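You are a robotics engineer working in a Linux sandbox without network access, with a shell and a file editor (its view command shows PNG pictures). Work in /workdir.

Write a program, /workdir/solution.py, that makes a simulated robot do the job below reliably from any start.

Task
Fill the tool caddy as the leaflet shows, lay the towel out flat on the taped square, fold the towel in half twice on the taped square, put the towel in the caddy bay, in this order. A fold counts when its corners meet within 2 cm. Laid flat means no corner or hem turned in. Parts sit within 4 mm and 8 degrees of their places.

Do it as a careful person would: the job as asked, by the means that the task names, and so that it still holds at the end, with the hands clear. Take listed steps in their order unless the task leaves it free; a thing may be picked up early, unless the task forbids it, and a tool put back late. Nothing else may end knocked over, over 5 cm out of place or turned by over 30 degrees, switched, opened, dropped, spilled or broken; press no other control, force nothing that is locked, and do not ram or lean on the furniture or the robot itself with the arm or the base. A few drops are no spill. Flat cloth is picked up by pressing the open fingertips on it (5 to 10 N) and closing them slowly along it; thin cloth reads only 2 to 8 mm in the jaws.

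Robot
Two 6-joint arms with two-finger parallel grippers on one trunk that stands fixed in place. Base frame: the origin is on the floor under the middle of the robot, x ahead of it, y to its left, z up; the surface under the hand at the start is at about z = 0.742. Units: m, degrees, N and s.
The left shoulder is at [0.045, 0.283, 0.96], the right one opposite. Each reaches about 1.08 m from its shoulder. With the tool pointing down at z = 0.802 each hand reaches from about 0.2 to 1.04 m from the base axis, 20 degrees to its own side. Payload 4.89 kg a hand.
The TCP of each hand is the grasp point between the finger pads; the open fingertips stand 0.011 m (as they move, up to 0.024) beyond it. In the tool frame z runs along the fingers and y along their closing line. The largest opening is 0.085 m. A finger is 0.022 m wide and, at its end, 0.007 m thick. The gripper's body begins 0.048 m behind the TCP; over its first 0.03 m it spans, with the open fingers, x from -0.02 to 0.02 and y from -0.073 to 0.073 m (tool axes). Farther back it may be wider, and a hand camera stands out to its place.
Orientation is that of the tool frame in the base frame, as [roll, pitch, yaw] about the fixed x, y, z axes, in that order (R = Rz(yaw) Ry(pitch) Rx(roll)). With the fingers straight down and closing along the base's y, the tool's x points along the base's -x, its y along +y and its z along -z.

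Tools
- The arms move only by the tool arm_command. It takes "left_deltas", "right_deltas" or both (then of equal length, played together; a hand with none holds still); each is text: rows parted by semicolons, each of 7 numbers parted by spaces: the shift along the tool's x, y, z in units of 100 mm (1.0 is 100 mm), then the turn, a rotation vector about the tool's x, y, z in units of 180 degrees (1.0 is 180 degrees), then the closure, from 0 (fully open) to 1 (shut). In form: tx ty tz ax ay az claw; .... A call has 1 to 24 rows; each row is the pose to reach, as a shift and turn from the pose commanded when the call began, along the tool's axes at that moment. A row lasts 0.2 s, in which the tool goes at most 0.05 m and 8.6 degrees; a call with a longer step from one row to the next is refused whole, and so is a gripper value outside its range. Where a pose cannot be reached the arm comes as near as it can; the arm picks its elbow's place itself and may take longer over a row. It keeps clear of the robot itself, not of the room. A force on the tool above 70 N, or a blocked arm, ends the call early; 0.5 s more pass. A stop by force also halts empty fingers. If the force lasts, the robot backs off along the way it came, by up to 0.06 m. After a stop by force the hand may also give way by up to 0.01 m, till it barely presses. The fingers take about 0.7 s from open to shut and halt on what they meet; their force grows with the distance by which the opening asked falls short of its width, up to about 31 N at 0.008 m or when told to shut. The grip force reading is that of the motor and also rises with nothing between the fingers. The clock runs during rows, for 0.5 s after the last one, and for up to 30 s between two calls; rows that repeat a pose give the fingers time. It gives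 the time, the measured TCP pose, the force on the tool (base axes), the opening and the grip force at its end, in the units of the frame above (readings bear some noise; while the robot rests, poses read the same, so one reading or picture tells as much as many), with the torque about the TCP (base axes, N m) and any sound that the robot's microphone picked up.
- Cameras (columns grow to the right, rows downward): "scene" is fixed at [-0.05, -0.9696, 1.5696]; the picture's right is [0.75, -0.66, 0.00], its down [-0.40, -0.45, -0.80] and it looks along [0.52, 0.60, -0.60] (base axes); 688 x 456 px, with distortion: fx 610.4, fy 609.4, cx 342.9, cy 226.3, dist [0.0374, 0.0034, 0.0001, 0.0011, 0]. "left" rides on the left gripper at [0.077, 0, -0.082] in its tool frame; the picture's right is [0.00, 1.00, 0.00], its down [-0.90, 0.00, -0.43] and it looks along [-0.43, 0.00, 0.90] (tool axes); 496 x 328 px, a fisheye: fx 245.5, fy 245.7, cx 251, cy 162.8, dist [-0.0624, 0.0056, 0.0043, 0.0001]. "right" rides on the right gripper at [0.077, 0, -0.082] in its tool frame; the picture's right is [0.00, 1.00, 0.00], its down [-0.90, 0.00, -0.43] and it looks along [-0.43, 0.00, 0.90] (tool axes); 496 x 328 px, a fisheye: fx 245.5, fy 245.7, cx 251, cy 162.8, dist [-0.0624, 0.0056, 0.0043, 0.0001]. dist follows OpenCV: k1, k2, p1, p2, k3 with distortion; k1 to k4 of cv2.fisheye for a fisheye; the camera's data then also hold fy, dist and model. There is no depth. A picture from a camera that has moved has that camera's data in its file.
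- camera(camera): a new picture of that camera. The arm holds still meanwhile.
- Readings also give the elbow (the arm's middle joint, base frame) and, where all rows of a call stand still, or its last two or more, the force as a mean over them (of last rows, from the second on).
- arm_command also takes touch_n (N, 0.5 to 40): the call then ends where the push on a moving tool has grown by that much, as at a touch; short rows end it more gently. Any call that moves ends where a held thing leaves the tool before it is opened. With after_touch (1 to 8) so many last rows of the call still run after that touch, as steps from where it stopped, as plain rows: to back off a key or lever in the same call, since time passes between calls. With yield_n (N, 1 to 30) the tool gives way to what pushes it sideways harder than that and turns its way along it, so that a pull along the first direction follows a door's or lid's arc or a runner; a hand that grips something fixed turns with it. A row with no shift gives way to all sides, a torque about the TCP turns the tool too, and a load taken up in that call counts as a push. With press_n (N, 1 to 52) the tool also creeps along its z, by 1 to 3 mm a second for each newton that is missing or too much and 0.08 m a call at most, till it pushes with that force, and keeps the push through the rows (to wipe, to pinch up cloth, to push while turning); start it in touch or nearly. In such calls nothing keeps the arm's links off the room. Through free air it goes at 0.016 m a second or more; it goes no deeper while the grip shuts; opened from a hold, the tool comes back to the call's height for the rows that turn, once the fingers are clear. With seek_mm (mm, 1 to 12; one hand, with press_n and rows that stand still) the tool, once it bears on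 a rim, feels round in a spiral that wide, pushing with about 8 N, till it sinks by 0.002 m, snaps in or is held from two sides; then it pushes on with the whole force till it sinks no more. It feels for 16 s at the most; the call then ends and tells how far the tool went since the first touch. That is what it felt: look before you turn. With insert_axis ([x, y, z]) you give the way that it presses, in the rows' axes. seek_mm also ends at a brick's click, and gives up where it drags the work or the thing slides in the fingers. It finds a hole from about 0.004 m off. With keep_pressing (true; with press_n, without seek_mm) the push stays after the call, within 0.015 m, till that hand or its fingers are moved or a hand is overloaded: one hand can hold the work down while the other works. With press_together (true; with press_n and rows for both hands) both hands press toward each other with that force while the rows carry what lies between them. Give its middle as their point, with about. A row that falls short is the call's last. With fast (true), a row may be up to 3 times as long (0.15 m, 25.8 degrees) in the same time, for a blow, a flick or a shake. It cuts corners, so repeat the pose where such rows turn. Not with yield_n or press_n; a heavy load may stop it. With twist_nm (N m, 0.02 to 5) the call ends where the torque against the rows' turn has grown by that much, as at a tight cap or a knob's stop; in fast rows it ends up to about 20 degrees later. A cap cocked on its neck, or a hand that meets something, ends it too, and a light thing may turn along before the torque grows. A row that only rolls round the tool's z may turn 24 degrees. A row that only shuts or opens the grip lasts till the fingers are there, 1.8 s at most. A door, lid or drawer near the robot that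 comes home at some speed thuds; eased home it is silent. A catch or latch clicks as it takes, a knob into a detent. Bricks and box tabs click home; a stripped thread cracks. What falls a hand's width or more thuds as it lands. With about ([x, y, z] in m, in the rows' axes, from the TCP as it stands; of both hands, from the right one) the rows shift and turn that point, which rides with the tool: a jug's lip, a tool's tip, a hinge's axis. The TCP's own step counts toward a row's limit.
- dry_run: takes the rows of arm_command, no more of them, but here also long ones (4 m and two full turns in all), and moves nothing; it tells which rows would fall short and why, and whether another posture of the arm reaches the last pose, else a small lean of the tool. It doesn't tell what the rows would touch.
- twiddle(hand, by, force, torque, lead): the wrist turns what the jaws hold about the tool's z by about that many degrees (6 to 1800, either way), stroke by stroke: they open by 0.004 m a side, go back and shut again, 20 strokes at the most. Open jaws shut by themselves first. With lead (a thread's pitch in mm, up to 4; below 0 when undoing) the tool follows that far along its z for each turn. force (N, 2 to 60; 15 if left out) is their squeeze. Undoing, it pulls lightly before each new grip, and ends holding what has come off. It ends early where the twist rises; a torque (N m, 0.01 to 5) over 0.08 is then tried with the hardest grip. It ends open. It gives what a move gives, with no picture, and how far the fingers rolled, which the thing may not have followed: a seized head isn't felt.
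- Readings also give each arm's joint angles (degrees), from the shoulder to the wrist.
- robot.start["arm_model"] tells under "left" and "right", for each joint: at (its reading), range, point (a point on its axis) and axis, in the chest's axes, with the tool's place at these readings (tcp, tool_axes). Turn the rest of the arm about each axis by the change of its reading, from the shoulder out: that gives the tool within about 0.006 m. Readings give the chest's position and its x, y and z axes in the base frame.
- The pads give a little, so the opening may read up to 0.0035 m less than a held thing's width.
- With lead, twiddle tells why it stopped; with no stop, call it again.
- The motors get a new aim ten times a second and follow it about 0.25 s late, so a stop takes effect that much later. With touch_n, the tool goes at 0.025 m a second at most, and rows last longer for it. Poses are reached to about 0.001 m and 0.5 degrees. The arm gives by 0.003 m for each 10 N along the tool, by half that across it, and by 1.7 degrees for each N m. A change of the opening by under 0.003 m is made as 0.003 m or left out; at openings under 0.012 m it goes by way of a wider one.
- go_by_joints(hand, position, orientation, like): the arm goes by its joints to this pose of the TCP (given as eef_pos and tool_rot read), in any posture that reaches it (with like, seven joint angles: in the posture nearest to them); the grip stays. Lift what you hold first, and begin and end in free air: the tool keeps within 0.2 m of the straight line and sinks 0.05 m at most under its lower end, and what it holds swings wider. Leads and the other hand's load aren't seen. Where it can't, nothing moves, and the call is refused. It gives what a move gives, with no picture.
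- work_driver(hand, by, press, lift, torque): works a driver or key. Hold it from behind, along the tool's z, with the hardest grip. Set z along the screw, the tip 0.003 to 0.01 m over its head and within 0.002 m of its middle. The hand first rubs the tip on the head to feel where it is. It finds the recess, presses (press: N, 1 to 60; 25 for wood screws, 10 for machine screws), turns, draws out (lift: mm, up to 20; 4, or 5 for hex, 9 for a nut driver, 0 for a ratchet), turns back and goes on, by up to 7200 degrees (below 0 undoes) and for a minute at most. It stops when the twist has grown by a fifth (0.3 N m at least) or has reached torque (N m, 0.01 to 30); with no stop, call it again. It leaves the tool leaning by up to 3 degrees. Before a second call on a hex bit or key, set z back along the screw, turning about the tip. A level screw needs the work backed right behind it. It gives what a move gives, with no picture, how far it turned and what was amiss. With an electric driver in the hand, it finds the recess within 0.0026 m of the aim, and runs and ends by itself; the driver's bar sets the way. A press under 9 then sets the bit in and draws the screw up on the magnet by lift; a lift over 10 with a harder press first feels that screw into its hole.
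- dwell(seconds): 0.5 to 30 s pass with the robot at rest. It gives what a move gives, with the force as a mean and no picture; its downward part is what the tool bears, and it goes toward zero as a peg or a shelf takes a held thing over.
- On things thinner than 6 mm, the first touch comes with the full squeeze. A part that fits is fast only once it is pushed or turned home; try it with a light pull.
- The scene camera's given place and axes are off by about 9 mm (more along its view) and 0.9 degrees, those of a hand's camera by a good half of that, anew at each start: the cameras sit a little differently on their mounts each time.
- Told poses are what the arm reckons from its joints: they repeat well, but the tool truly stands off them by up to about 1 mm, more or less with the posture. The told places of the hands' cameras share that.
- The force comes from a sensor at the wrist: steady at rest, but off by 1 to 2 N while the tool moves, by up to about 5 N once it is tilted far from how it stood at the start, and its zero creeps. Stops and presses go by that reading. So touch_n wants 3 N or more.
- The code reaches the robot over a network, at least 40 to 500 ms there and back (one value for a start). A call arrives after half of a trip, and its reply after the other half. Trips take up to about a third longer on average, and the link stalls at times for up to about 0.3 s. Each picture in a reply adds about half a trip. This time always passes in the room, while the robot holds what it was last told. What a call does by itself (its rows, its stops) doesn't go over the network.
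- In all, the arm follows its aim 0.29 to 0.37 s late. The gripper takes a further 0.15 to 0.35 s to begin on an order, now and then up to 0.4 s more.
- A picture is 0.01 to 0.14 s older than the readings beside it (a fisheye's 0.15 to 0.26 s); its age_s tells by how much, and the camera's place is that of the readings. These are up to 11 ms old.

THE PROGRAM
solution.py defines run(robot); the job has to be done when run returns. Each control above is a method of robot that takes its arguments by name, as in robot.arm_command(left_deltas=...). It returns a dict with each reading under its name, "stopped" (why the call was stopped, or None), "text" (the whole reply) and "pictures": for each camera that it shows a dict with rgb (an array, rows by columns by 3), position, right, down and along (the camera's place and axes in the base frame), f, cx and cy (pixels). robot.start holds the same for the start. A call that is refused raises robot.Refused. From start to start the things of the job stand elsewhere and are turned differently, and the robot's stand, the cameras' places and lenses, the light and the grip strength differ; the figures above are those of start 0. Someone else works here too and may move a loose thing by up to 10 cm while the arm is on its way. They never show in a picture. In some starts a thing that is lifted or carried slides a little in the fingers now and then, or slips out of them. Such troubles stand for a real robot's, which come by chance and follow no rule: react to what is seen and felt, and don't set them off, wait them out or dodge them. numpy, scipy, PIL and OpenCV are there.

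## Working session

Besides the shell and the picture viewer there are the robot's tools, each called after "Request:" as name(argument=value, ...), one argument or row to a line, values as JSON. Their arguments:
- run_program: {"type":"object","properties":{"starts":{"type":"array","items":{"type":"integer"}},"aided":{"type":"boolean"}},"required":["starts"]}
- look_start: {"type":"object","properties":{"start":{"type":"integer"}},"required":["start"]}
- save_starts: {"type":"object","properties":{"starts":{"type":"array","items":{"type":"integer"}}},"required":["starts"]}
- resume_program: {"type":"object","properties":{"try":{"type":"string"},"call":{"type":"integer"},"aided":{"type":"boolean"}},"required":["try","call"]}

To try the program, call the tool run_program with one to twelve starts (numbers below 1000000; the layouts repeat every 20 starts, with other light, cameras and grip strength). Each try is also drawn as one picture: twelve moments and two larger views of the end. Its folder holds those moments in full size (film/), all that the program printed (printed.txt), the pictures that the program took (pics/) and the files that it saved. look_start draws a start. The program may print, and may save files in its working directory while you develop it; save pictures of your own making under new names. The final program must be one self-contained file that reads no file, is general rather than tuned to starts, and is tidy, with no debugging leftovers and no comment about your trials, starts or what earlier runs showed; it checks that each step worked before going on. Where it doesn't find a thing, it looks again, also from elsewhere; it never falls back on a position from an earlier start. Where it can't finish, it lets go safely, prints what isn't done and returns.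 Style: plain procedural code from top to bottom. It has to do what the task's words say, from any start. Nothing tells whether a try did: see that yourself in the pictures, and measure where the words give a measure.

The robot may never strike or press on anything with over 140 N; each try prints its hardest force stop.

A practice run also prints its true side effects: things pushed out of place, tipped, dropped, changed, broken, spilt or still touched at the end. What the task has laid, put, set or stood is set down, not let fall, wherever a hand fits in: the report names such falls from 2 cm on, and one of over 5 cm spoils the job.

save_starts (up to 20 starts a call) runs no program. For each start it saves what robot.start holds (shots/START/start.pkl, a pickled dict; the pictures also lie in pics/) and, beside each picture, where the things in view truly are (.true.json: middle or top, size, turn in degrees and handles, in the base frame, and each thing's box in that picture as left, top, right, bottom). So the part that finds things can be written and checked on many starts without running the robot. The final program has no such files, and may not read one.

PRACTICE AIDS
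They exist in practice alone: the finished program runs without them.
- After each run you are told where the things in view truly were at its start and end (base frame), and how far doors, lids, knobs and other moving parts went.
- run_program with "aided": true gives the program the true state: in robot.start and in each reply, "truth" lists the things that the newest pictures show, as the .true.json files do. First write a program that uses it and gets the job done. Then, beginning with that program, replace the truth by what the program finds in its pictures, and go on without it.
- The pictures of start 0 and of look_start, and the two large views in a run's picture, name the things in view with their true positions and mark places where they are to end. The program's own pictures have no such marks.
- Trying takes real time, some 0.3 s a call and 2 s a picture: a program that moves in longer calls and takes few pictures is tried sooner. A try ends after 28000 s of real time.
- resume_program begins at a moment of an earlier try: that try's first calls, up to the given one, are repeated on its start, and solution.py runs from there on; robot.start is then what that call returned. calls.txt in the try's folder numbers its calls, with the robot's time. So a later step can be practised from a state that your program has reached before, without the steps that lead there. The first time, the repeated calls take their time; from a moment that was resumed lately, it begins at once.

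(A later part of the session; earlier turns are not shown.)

```bash
cd /workdir; ls; wc -l prog.py; grep -n "^def \|^class " prog.py
```

```text
__pycache__
dev
pics
prog.py
runs
shots
solution.py
start0
v
1316 prog.py
51:class Unfinished(Exception):
55:class Blocked(Unfinished):
59:class Spoiled(Exception):
65:def unit(v):
69:def heading(yaw):
73:def bearing(v):
77:def nearest(angle, to, period=360):
81:def level(p, z):
85:def placed(place, points):
90:def relative(place, points):
95:def down(yaw, pitch=0.0):
100:def finger_length(gap):
106:def arm_stretch(hand, p, turn):
116:def leaned(hand, p, turn, limit=0.80):
128:def pose(bot, hand):
133:def gap(bot, hand):
137:def leg(hand, start, goal, count):
147:def row_count(path, step):
153:def plan_rows(bot, ways, step, rows):
171:def move(bot, ways, step=0.045, rows=1, hold=0, **options):
194:def travel(bot, ways, **how):
204:def hop(bot, hand, p, turn, opening=None, height=0.90):
217:def project(pic, points):
226:def sample(pic, image, points):
231:def remounted(pic, error):
238:def white_balance(rgb):
246:def ramp(v, low, high):
250:def describe(raw, error, gain, tcp, turn, opening):
278:def look(bot, hand):
285:def look_from(bot, hand, eye, yaw, pitch=0.0, opening=None):
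293:def grid(place, size, cell, z):
300:def within(points, middle, size):
304:def match(pic, pattern, around, span, yaws, z, cell):
329:def circle(radius, z, count=48):
334:def rectangle(size, z, spacing=0.004, corner=0.01):
345:def fit_outline(pic, image, outline, place, reaches):
370:def fit_mount(sightings, place):
393:def caddy_pattern(points):
402:def tray_pattern(points):
408:def find_caddy(pic, known=None):
416:def shows_caddy(pic, caddy):
420:def find_hole(pic, caddy, part):
431:def sight_holes(pic, caddy):
438:def find_tray(pic, known=None):
449:def find_bowl(pic, part, around, span, foot):
465:def is_seated(pic, caddy, part):
475:def search(bot, find, what):
484:def placing_yaw(caddy):
489:def calibrate_right(bot):
511:def locate_part(bot, part):
534:def holds(bot, part):
538:def carry_part(bot, part, way, **how):
546:def let_go_of_part(bot, part):
551:def pick_part(bot, part):
567:def locate_hole(bot, part):
583:def insert_part(bot, part, foot):
608:def square_blade(bot, part):
616:def check_seat(bot, part):
626:def seat_part(bot, part):
640:def return_part(bot, part):
648:def fill_caddy(bot):
661:def follow_caddy(bot):
674:def square_pattern(points):
678:def find_square(pic):
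683:def sight_tape(pic, square):
697:def calibrate_left(bot):
716:def towel_outline(pic, region, z, caddy=None):
735:def fit_sides(outline, yaw=0.0):
749:def resampled(outline):
757:def find_corners(outline):
777:def rate_hem(outline, first, second, favoured):
796:def hem_grips(outline, hem):
807:def can_pinch(hand, grip, caddy):
817:def find_hem(bot, outline):
830:def area(outline):
834:def measure(outline, yaw):
844:def is_oblong(outline):
848:def lies_flat(bot, outline):
858:def is_folded(outline, folds):
867:def lies_in_bay(bot):
875:def still_there(bot, hand, outline, point):
885:def sight_corner(bot, hand, expected, inward):
893:def park_right(bot):
903:def view_towel(bot, middle, height):
914:def find_towel(bot, expected, height):
931:def tips(hand, point, yaw, opening=0.0, both=False, splay=0.0):
949:def fingertips(bot, hand):
954:def rise(bot, hands, height):
964:def load(bot, hand):
971:def press_evenly(bot, hands, span):
989:def pinch_spot(grip, bite):
995:def hover(bot, grips, bite):
1007:def touch_down(bot, grips, bite, thickness):
1018:def pinch(bot, grips, bite, layers):
1041:def reach_edge(bot, outline, grips, bite):
1048:def take_edge(bot, outline, grips, bite, layers=None):
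1053:def carry(bot, ways, **how):
1060:def edge_grips(ends, facing, insets):
1068:def held_width(bot):
1072:def hold_poses(grips, stations):
1078:def let_go_of_edge(bot, grips, pull):
1084:def pat(bot, grips, edge, out, width, ahead, backs=(0.03, 0.016)):
1093:def set_down(bot):
1109:def draw_out(bot, outline, hem, hands):
1121:def lay_out(bot, outline, hem):
1147:def spread(bot, outline):
1161:def folding_spot(bot):
1168:def sight_free_hem(bot, middle, out):
1180:def fold_first(bot, outline):
1208:def fold_second(bot, outline):
1231:def layer_left_behind(bot, grip):
1240:def put_down_stack(bot, grips, end, out, bite):
1248:def stow(bot, outline):
1272:def next_step(bot, outline):
1281:def put_towel_away(bot):
1299:def start(robot):
1306:def run(robot):
```

```bash
cd /workdir; sed -n 925,1300p prog.py
```

```text
            middle, outline = seen, view_towel(bot, seen, max(height, 1.5 * np.sqrt(area(outline))))
    raise Unfinished("the towel was not found")


# ---------------------------------------------------------------- handling cloth

def tips(hand, point, yaw, opening=0.0, both=False, splay=0.0):
    """The waypoint that has the fingertips on either side of point, leaned no more than the reach demands.

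    With both, the hand leans only in the way that keeps both fingertips at one height.
    With splay, it leans that much toward its camera's side to begin with.
    """
    def stretch(turn):
        return arm_stretch(hand, point - 0.022 * turn.apply(Z), turn)

    axis = heading(yaw + 90) if both else heading(bearing(point - SHOULDERS[hand]) + 90)
    for angle in range(46):
        turn = min((Rotation.from_rotvec(side * angle * axis, degrees=True) * down(yaw, splay) for side in (1, -1)), key=stretch)
        if stretch(turn) < 0.80:
            break
    low = 0.011 * abs(turn.apply(X)[2]) + (opening / 2 + 0.007) * abs(turn.apply(Y)[2])
    return point - finger_length(opening) * turn.apply(Z) + low * Z, turn, opening


def fingertips(bot, hand):
    tcp, turn = pose(bot, hand)
    return tcp + finger_length(gap(bot, hand)) * turn.apply(Z)


def rise(bot, hands, height):
    """Lifts the hands straight up till their fingertips are that far over the table."""
    ways = {}
    for hand in hands:
        tcp, turn = pose(bot, hand)
        tcp[2] = max(tcp[2], TABLE + height + 0.024)
        ways[hand] = [(tcp, turn)]
    travel(bot, ways, step=0.03)


def load(bot, hand):
    """The force on a hand along its fingers, and the torque about the line between its fingertips' middles."""
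    turn = pose(bot, hand)[1]
    force, torque = (turn.inv().apply(bot.reading[hand + name]) for name in ("_ft_force", "_torque"))
    return np.array([force[2], torque[0] + 0.022 * force[1]])


def press_evenly(bot, hands, span):
    """Presses the open fingertips down, rolling each hand until both of them bear."""
    idle = {hand: load(bot, hand) for hand in hands}
    rolls = dict.fromkeys(hands, 0.0)
    for _ in range(7):
        move(bot, {hand: [(None, pose(bot, hand)[1] * Rotation.from_euler("x", rolls[hand], degrees=True))]
                   for hand in hands}, hold=2, press_n=PRESS)
        for hand in hands:
            force, torque = load(bot, hand) - idle[hand]
            uneven = np.clip(torque / (max(-force, 4.0) * span / 2), -1, 1)
            if abs(uneven) < 0.5:
                rolls[hand] = 0.0
            else:
                rolls[hand] = np.clip(2 * rolls[hand], -1.6, 1.6) if uneven * rolls[hand] > 0 else 0.4 * uneven
        if not any(rolls.values()):
            return


def pinch_spot(grip, bite):
    """The point between the open fingertips for pinching an edge, and their opening."""
    opening = bite + 0.016
    return grip.point - (bite - opening / 2) * heading(grip.out), opening


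def hover(bot, grips, bite):
    """Brings the open fingers over the edge points to be pinched."""
    rise(bot, grips, 0.10)
    ways = {}
    for hand, grip in grips.items():
        point, opening = pinch_spot(grip, bite)
        above = tips(hand, level(point, 0.90 if hand == "right" else 0.85), grip.yaw, opening, False, grip.splay)
        halfway = (pose(bot, hand)[0] + above[0]) / 2, down(nearest(grip.yaw, -90 * SIDES[hand]) / 2 + 20 * (hand == "right"))
        ways[hand] = [halfway, above, tips(hand, point + 0.05 * Z, grip.yaw, opening, True, grip.splay)]
    travel(bot, ways, hold=2)


def touch_down(bot, grips, bite, thickness):
    """Lowers the hovering fingers to either side of an edge, rolled so that the inner one is thickness higher."""
    ways = {}
    for hand, grip in grips.items():
        point, opening = pinch_spot(grip, bite)
        roll = Rotation.from_rotvec(thickness / (opening + 0.007) * heading(grip.out + 90))
        way = [tips(hand, point + z * Z, grip.yaw, opening, True, grip.splay) for z in (0.03, 0.012, 0.005, 0.003)]
        ways[hand] = [(p, roll * turn) for p, turn, _ in way]
    move(bot, ways, hold=3)


def pinch(bot, grips, bite, layers):
    """Presses the hovering fingers on both sides of an edge of so many layers (None: unknown) and closes them.

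    The finger on the cloth keeps its place, and the hand rolls so that the other one stays down on the table.
    """
    opening, press = bite + 0.016, 9 if layers == 4 else PRESS
    touch_down(bot, grips, bite, 0.0006 + 0.0007 * (layers or 1))
    if layers is None:
        press_evenly(bot, grips, opening + 0.007)
    else:
        move(bot, {hand: [()] for hand in grips}, rows=5, press_n=press)
    widths, ways = np.linspace(opening, 0.02, int((opening - 0.02) / 0.0033) + 1), {hand: [] for hand in grips}
    for hand, grip in grips.items():
        tcp, turn = pose(bot, hand)
        for reached, asked in zip([*widths, 0.008], [*widths[1:], 0.0, 0.0]):
            roll = 0.85 * turn.apply(Y)[2] * (1 - (opening + 0.007) / (max(reached, 0.02) + 0.007))
            ways[hand].append((tcp - (opening - reached) / 2 * heading(grip.out), turn * Rotation.from_rotvec(roll * X), asked))
    move(bot, ways, hold=3, press_n=press)
    bot.reading = bot.robot.dwell(seconds=1.0)
    if min(gap(bot, hand) for hand in grips) < 0.0007:
        raise Spoiled("the fingers closed without the towel")


def reach_edge(bot, outline, grips, bite):
    """Brings the fingers over the towel's edge and makes sure that it has not been moved meanwhile."""
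    hover(bot, grips, bite)
    if not all(still_there(bot, hand, outline, grip.point) for hand, grip in grips.items()):
        raise Spoiled("the towel is not where it was seen")


def take_edge(bot, outline, grips, bite, layers=None):
    reach_edge(bot, outline, grips, bite)
    pinch(bot, grips, bite, layers)


def carry(bot, ways, **how):
    """A move with the towel in the hands, which has to keep it there."""
    move(bot, ways, **how)
    if bot.reading["stopped"] and "touch_n" not in how or min(gap(bot, hand) for hand in ways) < 0.0007:
        raise Spoiled("the towel slipped from the fingers")


def edge_grips(ends, facing, insets):
    """Grips for both hands on the edge between ends; facing is 1 where it faces away from the robot, else -1."""
    line = bearing(ends["left"] - ends["right"])
    return {hand: SimpleNamespace(point=level(ends[hand] - side * insets[hand] * heading(line), TABLE), splay=0,
                                  out=line - 90 * facing, side=side * facing, yaw=line - 90 - 90 * side)
            for hand, side in SIDES.items()}


def held_width(bot):
    return np.linalg.norm(fingertips(bot, "left") - fingertips(bot, "right"))


def hold_poses(grips, stations):
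    """Waypoints for the hands that hold one edge. A station is (its middle, the bearing of its outside, their distance)."""
    return {hand: [tips(hand, middle + grip.side * width / 2 * heading(out + 90), grip.yaw + out - grip.out, splay=grip.splay)
                   for middle, out, width in stations] for hand, grip in grips.items()}


def let_go_of_edge(bot, grips, pull):
    """Opens the hands with a last pull, so that the pinched edge springs open and sinks down without a pleat."""
    move(bot, {hand: [(pose(bot, hand)[0] + pull, None, 0.05)] for hand in grips}, hold=3)
    rise(bot, grips, 0.07)


def pat(bot, grips, edge, out, width, ahead, backs=(0.03, 0.016)):
    """Pats the ridge that a pinch has left flat with the closed fingers, toward the edge, whose middle is given."""
    for back in backs:
        move(bot, hold_poses(grips, [(edge - back * ahead + 0.05 * Z, out, width)]), step=0.025, hold=3)
        move(bot, hold_poses(grips, [(edge + (0.003 - back) * ahead + 0.010 * Z, out, width)]), step=0.01, hold=2)
        move(bot, {hand: [(pose(bot, hand)[0] + 0.003 * ahead,)] for hand in grips}, rows=3, hold=3, press_n=PRESS)
        rise(bot, grips, 0.05)


def set_down(bot):
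    """Lays what the hands still hold of the towel down on the square, trailing it, and lifts them clear."""
    hands = [hand for hand in HANDS if bot.opening[hand] == 0]
    if any(gap(bot, hand) > 0.0005 for hand in hands):
        held = np.mean([fingertips(bot, hand) for hand in hands], axis=0)
        way = [level(held, TABLE + 0.025)]
        if held[2] > TABLE + 0.09:
            way = placed(bot.square, [(-0.12, 0, held[2]), (0.10, 0, TABLE + 0.025)])
        move(bot, {hand: [(pose(bot, hand)[0] + point - held,) for point in way] for hand in hands}, step=0.03)
        move(bot, {hand: [(None, None, 0.05)] for hand in hands}, hold=3)
    rise(bot, HANDS, 0.10)


# ---------------------------------------------------------------- the towel's steps
# Each returns where the towel should lie afterwards, and from how high it is to be looked at.

def draw_out(bot, outline, hem, hands):
    """Drags ends of a hem outward under a fingertip each, from beneath the fold that lies on them."""
    reach_edge(bot, outline, hem.grips, 0.009)
    grips = {hand: hem.grips[hand] for hand in hands}
    touch_down(bot, grips, 0.009, 0.0)
    move(bot, {hand: [()] for hand in grips}, rows=4, press_n=4)
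    move(bot, {hand: [(pose(bot, hand)[0] + 0.045 * heading(grip.out),)] for hand, grip in grips.items()},
         step=0.005, press_n=4)
    rise(bot, HANDS, 0.07)
    return outline.mean(axis=0) + 0.02 * X, 0.38


def lay_out(bot, outline, hem):
    """Lifts the towel by a hem, pulls that taut and lays the towel on the square.

    It comes down in one shallow sweep, so that the free hem trails behind and cannot turn under.
    """
    grips, out, ahead = hem.grips, 90 - 90 * hem.facing, hem.facing * X
    middle = placed(bot.square, [np.clip(0.56 - bot.square[0], -0.015, 0.022), 0.03, TABLE])

    def stations(width, *steps):
        points = np.array([middle + forward * ahead + height * Z for forward, height in steps])
        points[:, 0] = points[:, 0].clip(0.27, 0.87)
        return hold_poses(grips, [(point, out, width) for point in points])

    take_edge(bot, outline, grips, 0.022 if bot.folds else BITE)
    bot.folds, bot.lays, bot.favoured = 0, bot.lays + 1, -hem.facing
    carry(bot, {hand: [(pose(bot, hand)[0] + 0.06 * Z,)] for hand in HANDS}, step=0.03)
    carry(bot, stations(hem.length - 2 * INSET - 0.025, (-0.235, 0.36)), step=0.04, hold=1)
    carry(bot, stations(TOWEL[0] - 2 * INSET, (-0.235, 0.36)), step=0.002, touch_n=3)
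    width = held_width(bot) - 0.005
    carry(bot, stations(width, (-0.235, 0.335)), step=0.015, hold=1)
    carry(bot, stations(width, (-0.13, 0.31), (-0.03, 0.23), (0.03, 0.16), (0.055, 0.14)), step=0.14, hold=3, fast=True)
    carry(bot, stations(width, (0.118, 0.06), (0.133, 0.025)), step=0.025)
    let_go_of_edge(bot, grips, 0.025 * ahead)
    return middle, 0.48


def spread(bot, outline):
    """One step toward a flat towel: frees the ends of a heap's best hem if they look covered, or else lays it out."""
    hem = find_hem(bot, outline)
    covered = [hand for hand in HANDS if hem.ends[hand].score < 0.59]
    try:
        if covered and not bot.lays and not bot.drawn_out:
            bot.drawn_out = True
            return draw_out(bot, outline, hem, covered)
        return lay_out(bot, outline, hem)
    except Blocked:
        bot.blocked.append(hem.points)
        raise


def folding_spot(bot):
    """Where the once folded towel is to lie: on the square, in easy reach and clear of the caddy."""
    x, y = bot.square[:2]
    rim = placed(bot.caddy, rectangle(CADDY_SIZE, 0.0)[0] + CADDY_MIDDLE * X)[:, 1].max()
    return np.array([np.clip(0.58, x - 0.025, x + 0.035), np.clip(rim + 0.21, y - 0.035, y + 0.035), TABLE])


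def sight_free_hem(bot, middle, out):
    """The middle of the hem that lies on the table ahead of the hands, and the bearing of its outside."""
    half = {hand: side * TOWEL[1] / 2 * heading(out + 90) for hand, side in SIDES.items()}
    ends = {hand: sight_corner(bot, hand, middle + half[hand], out - 135 * side) for hand, side in SIDES.items()}
    if ends["left"] is None or ends["right"] is None:
        return next((ends[hand] - half[hand] for hand in HANDS if ends[hand] is not None), middle), out
    return (ends["left"] + ends["right"]) / 2, bearing(ends["left"] - ends["right"]) - 90


SWEEP = ((-0.045, 0.285), (-0.125, 0.245), (-0.24, 0.14)), dict(step=0.025)


def fold_first(bot, outline):
    """Lifts the flat towel by its far hem, lays its lower half down backward and brings the hem onto the free one."""
    corners = fit_sides(outline)
    grips = edge_grips({"left": corners[2], "right": corners[1]}, 1, dict.fromkeys(HANDS, 0.038))
    take_edge(bot, outline, grips, 0.030, 1)
    width, held = held_width(bot) + 0.002, level((fingertips(bot, "left") + fingertips(bot, "right")) / 2, TABLE)
    first, out = grips["left"].out, SPINE - 90
    spot = folding_spot(bot) + 0.075 * heading(out) + 0.01 * heading(SPINE)

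    def stations(point, out, *steps):
        return [(point + ahead * heading(out) + height * Z, out, width) for ahead, height in steps]

    way = (stations(held, first, (-0.01, 0.07), (-0.115, 0.275)) + stations(spot, (first + out) / 2, (0, 0.375))
           + stations(spot, out, (0.07, 0.375)))
    carry(bot, hold_poses(grips, way), step=0.035, hold=3)
    carry(bot, hold_poses(grips, stations(spot, out, (0.07, 0.335))), step=0.02, hold=1)
    carry(bot, hold_poses(grips, stations(spot, out, *SWEEP[0])), hold=3, **SWEEP[1])
    hem, out = sight_free_hem(bot, spot, out)
    carry(bot, hold_poses(grips, stations(hem, out, (-0.15, 0.12))), step=0.02, hold=3)
    hem, out = sight_free_hem(bot, hem, out)
    hem = hem + 0.008 * heading(out + 90)
    carry(bot, hold_poses(grips, stations(hem, out + 2.5, (-0.105, 0.087), (-0.078, 0.05), (-0.043, 0.025))), step=0.015)
    let_go_of_edge(bot, grips, 0.025 * heading(out))
    bot.folds = 1
    pat(bot, grips, hem, out, TOWEL[1] - 0.05, heading(out))
    return hem - TOWEL[0] / 4 * heading(out), 0.35


def fold_second(bot, outline):
    """Turns the near end of the once folded towel over onto its far end."""
    corners = fit_sides(outline, SPINE)
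    grips = edge_grips({"left": corners[3], "right": corners[0]}, -1, {"left": 0.030, "right": 0.046})
    # The left hand leans away from the right one, as far as the trunk leaves room.
    grips["left"].splay = np.interp(np.linalg.norm((grips["left"].point - SHOULDERS["left"])[:2]), (0.325, 0.36), (12, 20))
    take_edge(bot, outline, grips, BITE, 2)
    ahead = unit(corners[1] - corners[0])
    across, out = np.cross(Z, ahead), bearing(-ahead)
    aside = ((fingertips(bot, "left") + fingertips(bot, "right")) / 2 - corners[0]) @ across
    radius = np.linalg.norm(corners[1] - corners[0]) / 2 - 0.043
    fold = (corners[0] + corners[1]) / 2 + aside * across
    arc = [fold - radius * np.cos(a) * ahead + max(0.9 * radius * np.sin(a), 0.016) * Z
           for a in np.radians(np.arange(20, 181, 20))]
    carry(bot, hold_poses(grips, [(point, out, held_width(bot)) for point in arc]), step=0.02, hold=1)
    move(bot, {hand: [(None, None, 0.04)] for hand in HANDS}, hold=3)
    move(bot, {hand: [(pose(bot, hand)[0] + 0.04 * ahead,)] for hand in HANDS}, step=0.01)
    rise(bot, HANDS, 0.06)
    bot.folds = 2
    pat(bot, grips, corners[1] + 0.08 * across, out, 0.12, ahead)
    return corners.mean(axis=0) + TOWEL[1] / 4 * ahead, 0.30


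def layer_left_behind(bot, grip):
    """Whether the left camera sees cloth on the table where the lifted edge lay."""
    pic = look(bot, "left")
    middle = grip.point - 0.04 * heading(grip.out) - 0.035 * heading(grip.out + 90)
    zone = grid(level(middle, grip.out), (0.02, 0.04), 0.002, TABLE)
    free = sample(pic, pic.free, zone)
    return np.sum(sample(pic, pic.cloth, zone) * free) > 0.6 * free.sum() + 1


def put_down_stack(bot, grips, end, out, bite):
    """Lowers the held edge of the folded towel to the point end, lets go and pats it flat up to its corners."""
    carry(bot, hold_poses(grips, [(end + 0.025 * Z, out, 0)]), step=0.015, hold=2)
    let_go_of_edge(bot, grips, 0.02 * heading(out))
    edge = end + (bite + 0.01) * heading(out) - 0.055 * heading(out + 90)
    pat(bot, grips, edge, out, 0, heading(out), (0.045, 0.03, 0.016))


def stow(bot, outline):
    """Lifts the folded towel by its four hems and lays it into the bay. If one stays behind, it puts the others back."""
    follow_caddy(bot)
    corners, inset = fit_sides(outline, SPINE), 0.075
    first, out = bearing(corners[2] - corners[1]) - 90, nearest(bot.caddy[2], 0, 90)
    grips = {"left": SimpleNamespace(point=corners[1] + inset * heading(first + 90), out=first, yaw=first - 90, side=0, splay=0)}
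    take_edge(bot, outline, grips, bot.stack_bite, 4)
    tip, back, ahead, hang = fingertips(bot, "left"), -heading(first), heading(out), TOWEL[1] / 2 - bot.stack_bite
    way = tip + 0.04 * Z + 0.01 * back, tip + 0.07 * Z + 0.035 * back
    carry(bot, hold_poses(grips, [(point, first, 0) for point in way]), step=0.02, hold=3)
    if layer_left_behind(bot, grips["left"]):
        put_down_stack(bot, grips, level(tip, TABLE), first, bot.stack_bite)
        bot.stack_bite = min(bot.stack_bite + 0.006, OPEN - 0.016)
        return corners.mean(axis=0), 0.30
    bay = placed(bot.caddy, [BAY_MIDDLE, 0, BAY_FLOOR]) - (TOWEL[0] / 4 - inset) * heading(out + 90)
    foot, lifted = bay - TOWEL[1] / 4 * ahead, tip + hang * (Z + 0.6 * back)
    way = (lifted, first, 0), (lifted + 0.07 * Z, first, 0), (foot + (hang + 0.07) * Z, out, 0)
    carry(bot, hold_poses(grips, way), step=0.025, hold=3)
    way = foot + (hang + 0.01) * Z, foot + hang * (0.55 * ahead + 0.75 * Z)
    carry(bot, hold_poses(grips, [(point, out, 0) for point in way]), step=0.015)
    put_down_stack(bot, grips, foot + hang * ahead, out, bot.stack_bite)
    return None if lies_in_bay(bot) else (bot.square, 0.46)


def next_step(bot, outline):
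    """The step that the towel is ready for."""
    if bot.folds == 2 and is_folded(outline, 2):
        return stow, 4
    if bot.folds >= 1 and is_folded(outline, 1):
        return fold_second, 3
    return (fold_first, 2) if lies_flat(bot, outline) else (spread, 1)


def put_towel_away(bot):
    """Takes the towel through its steps. A look after each one decides whether to go on or to go back."""
    calibrate_left(bot)
    view = placed(bot.square, [-0.07, -0.06, TABLE]), 0.35
    for _ in range(14):
        outline = find_towel(bot, *view)
        step, bot.done = next_step(bot, outline)
        try:
            view = step(bot, outline)
        except (Spoiled, Blocked) as trouble:
            print("Looking at the towel again: %s." % trouble)
            set_down(bot)
            view = bot.square, 0.46
        if view is None:
            return
    raise Unfinished("the towel would not come right")


def start(robot):
    """What is known so far."""
```

```bash
cd /workdir; sed -n 1,50p prog.py; sed -n 125,216p prog.py; sed -n 1298,1316p prog.py; cat dev/job5.py; cat solution.py | tail -20
```

```text
"""Fills the tool caddy, lays the towel flat, folds it twice and puts it in the caddy's bay."""
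from itertools import permutations
from types import SimpleNamespace

import cv2
import numpy as np
from scipy.ndimage import gaussian_filter1d, map_coordinates, minimum_filter1d
from scipy.optimize import least_squares
from scipy.spatial.transform import Rotation

JOB = ("filling the caddy", "laying the towel flat", "the first fold", "the second fold", "putting the towel in the bay")

# Lengths are in metres and angles in degrees. The place of a thing on the table is (x, y, yaw).
X, Y, Z = np.eye(3)
HANDS = ("left", "right")
SIDES = {"left": 1, "right": -1}
SHOULDERS = {"left": np.array([0.06, 0.42, 0.96]), "right": np.array([0.06, -0.42, 0.96])}
TABLE = 0.742
OPEN = 0.085
CAMERA = np.array([0.077, 0.0, -0.082])      # in the tool frame
TABLE_COLOUR = np.array([0.51, 0.685, 0.60])  # where white is (1, 1, 1)

# The caddy's frame lies in the middle of its block; the bay is at -x and the holes run along y.
BLOCK_TOP = 0.770
BLOCK_SIZE = (0.074, 0.244)
CADDY_MIDDLE, CADDY_SIZE = -0.115, (0.310, 0.250)
BAY_MIDDLE, BAY_SIZE, BAY_FLOOR = -0.152, (0.228, 0.242), 0.746
# The tray's frame lies in its middle; the parts stand along x.
TRAY_SIZE, TRAY_RIM, TRAY_FLOOR = (0.300, 0.085), 0.7545, 0.746
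BOWL_RADIUS = 0.0238                          # inside the rim of the mortar and of the sieve
CARRY_HEIGHT = 0.865                          # of a carried part's foot: over the tallest standing part
SQUARE, TAPE = 0.458, 0.019                   # the taped square's outer side, and the tape's width

TOWEL = (0.350, 0.290)
CELL = 0.0015                                 # of the maps of the table on which the towel is traced
PRESS = 7                                     # of the fingertips on cloth, in N
BITE, INSET = 0.033, 0.036                    # how far from its edge and from its corner the towel is pinched
SPINE = 30                                    # the first fold's bearing, which lets both arms reach for both folds

# In the leaflet's order. stand: x on the tray; hole, bore, floor: y, radius and bottom of its hole;
# grip: the TCP's height over its foot; width: what the jaws read; turn: the hand's yaw on the tray;
# colour: of a tall part's shaft (the two bowls have none).
PARTS = [SimpleNamespace(**dict(zip("name colour height stand hole bore floor grip width turn".split(), row))) for row in (
    ("mortar", None, 0.030, -0.113, 0.0894, 0.0247, 0.760, 0.036, 0.058, 0),
    ("sieve", None, 0.028, -0.040, 0.0218, 0.0228, 0.762, 0.037, 0.050, 0),
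    ("pestle", "white", 0.074, 0.018, -0.0304, 0.0108, 0.748, 0.064, 0.014, 0),
    ("brush", "red", 0.102, 0.069, -0.0693, 0.0067, 0.748, 0.064, 0.012, 0),
    ("spatula", "yellow", 0.112, 0.120, -0.1053, 0.0045, 0.748, 0.069, 0.008, 90))]



# ---------------------------------------------------------------- moving

def pose(bot, hand):
    return (np.array(bot.reading[hand + "_eef_pos"]),
            Rotation.from_euler("xyz", bot.reading[hand + "_tool_rot"], degrees=True))


def gap(bot, hand):
    return bot.reading[hand + "_finger_gap"]


def leg(hand, start, goal, count):
    """So many even steps from one waypoint to the next, each leaned into the arm's reach."""
    spin, steps = (start[1].inv() * goal[1]).as_rotvec(), []
    for share in np.arange(1, count + 1) / count:
        p = start[0] + share * (goal[0] - start[0])
        turn = leaned(hand, p, start[1] * Rotation.from_rotvec(share * spin), 0.811)
        steps.append((p, turn, start[2] + share * (goal[2] - start[2])))
    return steps


def row_count(path, step):
    """How many rows the longest step of a path needs."""
    return max(max(np.linalg.norm(b[0] - a[0]) / step, np.degrees((a[1].inv() * b[1]).magnitude()) / 8.2)
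               for a, b in zip(path, path[1:]))


def plan_rows(bot, ways, step, rows):
    """Cuts the ways of one or both hands into rows that pass their waypoints at the same moments."""
    paths = {hand: [(*pose(bot, hand), bot.opening[hand])] for hand in ways}
    for k in range(max(map(len, ways.values()))):
        goals, count = {}, rows
        for hand, way in ways.items():
            given = (*way[min(k, len(way) - 1)], None, None, None)
            goals[hand] = [old if new is None else new for old, new in zip(paths[hand][-1], given)]
        for _ in range(5):
            legs = {hand: leg(hand, paths[hand][-1], goals[hand], count) for hand in ways}
            need = max(row_count(paths[hand][-1:] + legs[hand], step) for hand in ways)
            if need < 1.001:
                break
            count = int(np.ceil(count * need))
        paths = {hand: paths[hand] + legs[hand] for hand in ways}
    return paths


def move(bot, ways, step=0.045, rows=1, hold=0, **options):
    """Moves the hands through waypoints (TCP place, orientation, opening; None or left out keeps it).

    Returns False where a touch, a force or the arm's reach cut the move short.
    """
    paths = {hand: path + path[-1:] * hold for hand, path in plan_rows(bot, ways, step, rows).items()}
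    for first in range(0, len(paths[next(iter(ways))]) - 1, 24):
        deltas = {}
        for hand, path in paths.items():
            origin, back = path[first][0], path[first][1].inv()
            lines = []
            for p, turn, opening in path[first + 1:first + 25]:
                row = [*back.apply(p - origin) * 10, *(back * turn).as_rotvec() / np.pi, np.clip(1 - opening / OPEN, 0, 1)]
                lines.append(" ".join("%.5f" % v for v in row))
                bot.opening[hand] = opening
            deltas[hand + "_deltas"] = ";".join(lines)
        bot.reading = bot.robot.arm_command(**deltas, **options)
        short = max(np.linalg.norm(pose(bot, hand)[0] - path[:first + 25][-1][0]) for hand, path in paths.items())
        if bot.reading["stopped"] or "out of reach" in bot.reading["text"] and short > 0.02:
            return False
    return True


def travel(bot, ways, **how):
    """A move through free air, which has to arrive. It goes on where cloth only came off an open finger."""
    for _ in range(3):
        if move(bot, ways, **how):
            return
        if "left the tool" not in str(bot.reading["stopped"]):
            break
    raise Blocked("an arm was stopped on its way")


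def hop(bot, hand, p, turn, opening=None, height=0.90):
    """Goes to a pose, staying over height on the way."""
    here, held = pose(bot, hand)
    way = [(p, turn, opening)]
    if p[2] < height:
        way.insert(0, (level(p, height), leaned(hand, level(p, height), turn), opening))
    if here[2] < height - 0.002:
        way.insert(0, (level(here, height), leaned(hand, level(here, height), held)))
    travel(bot, {hand: way})


# ---------------------------------------------------------------- seeing


def start(robot):
    """What is known so far."""
    return SimpleNamespace(robot=robot, reading=robot.start, gain={}, opening=dict.fromkeys(HANDS, OPEN),
                           mount={hand: np.zeros(6) for hand in HANDS}, done=0,
                           drawn_out=False, lays=0, favoured=1, blocked=[], folds=0, stack_bite=0.056)


def run(robot):
    bot = start(robot)
    try:
        fill_caddy(bot)
        bot.done = 1
        put_towel_away(bot)
        print("The caddy is filled, and the towel lies in its bay, folded twice.")
    except (Unfinished, robot.Refused) as trouble:
        print("Stopped because %s. Not done: %s." % (trouble, "; ".join(JOB[bot.done:])))
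        if any(bot.opening[hand] == 0 for hand in HANDS) and bot.done:
            set_down(bot)
import sys; sys.path.insert(0,'/workdir/dev')
from job4 import *
def harness(robot,fill=False):
    shutil.copy('/workdir/prog.py','prog_used.py')
    st=P.start
    def start(r): D['bot']=b=st(r); return b
    P.start=start
    P.print=lambda *a:res('PRINT',*a)
    op=P.pinch
    def spyp(bot,G,b,*a):
        try: op(bot,G,b,*a)
        finally: NOTE.append('g'+mm(np.array([gap(bot,h) for h in G])*10))
    P.pinch=spyp
    lay_spies()
    ll=P.layer_left_behind
    def spyl(bot,g):
        D['tag']='lifted'; v=ll(bot,g); NOTE.append('left%d z%d'%(v,1000*(corners()[1][2]-TABLE))); return v
    P.layer_left_behind=spyl
    sc=P.sight_corner
    def spyc(*a):
        v=sc(*a)
        if v is None: NOTE.append('miss'+a[1][0])
        return v
    P.sight_corner=spyc
    fc=P.fill_caddy
    def fill_(bot):
        if fill: fc(bot); parts(bot)
        else: hop(bot,'left',np.array([0.45,0.45,1.05]),down(0)); calibrate_right(bot); hop(bot,'right',np.array([0.40,-0.40,1.05]),down(45))
    P.fill_caddy=fill_
    vt=P.view_towel
    def spyv(bot,*a): D['tag']=['look','once','twice'][bot.folds]; return vt(bot,*a)
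    P.view_towel=spyv
    ns=P.next_step
    def spyn(bot,o):
        step,k=ns(bot,o); name='->'+step.__name__
        if bot.folds==2: stack('TWICE',D.get('way',30),name)
        elif bot.folds==1:
            K=corners(); q=fit_sides(o,30); u=heading(bearing(K[1]-K[0])-90)
            once('ONCE','len',mm([(K[1]-q[2])@u,(K[0]-q[3])@u]),'at',mm((q.mean(0)-bot.square)[:2]),name)
        elif bot.lays: res('lay',state().split(' ',4)[4],'a%.3f'%(P.area(o)/np.prod(TOWEL)),*notes(),name)
        elif bot.drawn_out: NOTE.append('drawn')
        if k==2:
            D.pop('order',0); K=corners(); q=fit_sides(o); D['order']=[int(np.linalg.norm(K-c,axis=1).argmin()) for c in q[[0,3,2,1]]]
        return step,k
    P.next_step=spyn
    lb=P.lies_in_bay
    def spyb(bot):
        D['tag']='bay'; v=lb(bot)
        stack('BAY',nearest(bot.caddy[2],0,90),v,'centre',mm(relative(bot.caddy,np.array(truth('towel')['centre']))[:2]-[BAY_MIDDLE,0]),'t%d'%bot.reading['clock']); return v
    P.lies_in_bay=spyb
    guarded(P.run,Proxy(robot))
import sys; sys.path.insert(0,'/workdir/dev')
from job5 import *
def run(robot):
    k=ticket('aa')
    if k%2: P.SWEEP=((-0.035,0.31),(-0.135,0.23),(-0.205,0.16),(-0.24,0.14)),dict(step=0.14,fast=True)
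    res('fast' if k%2 else 'slow')
    harness(robot,fill=k%3==0)
```

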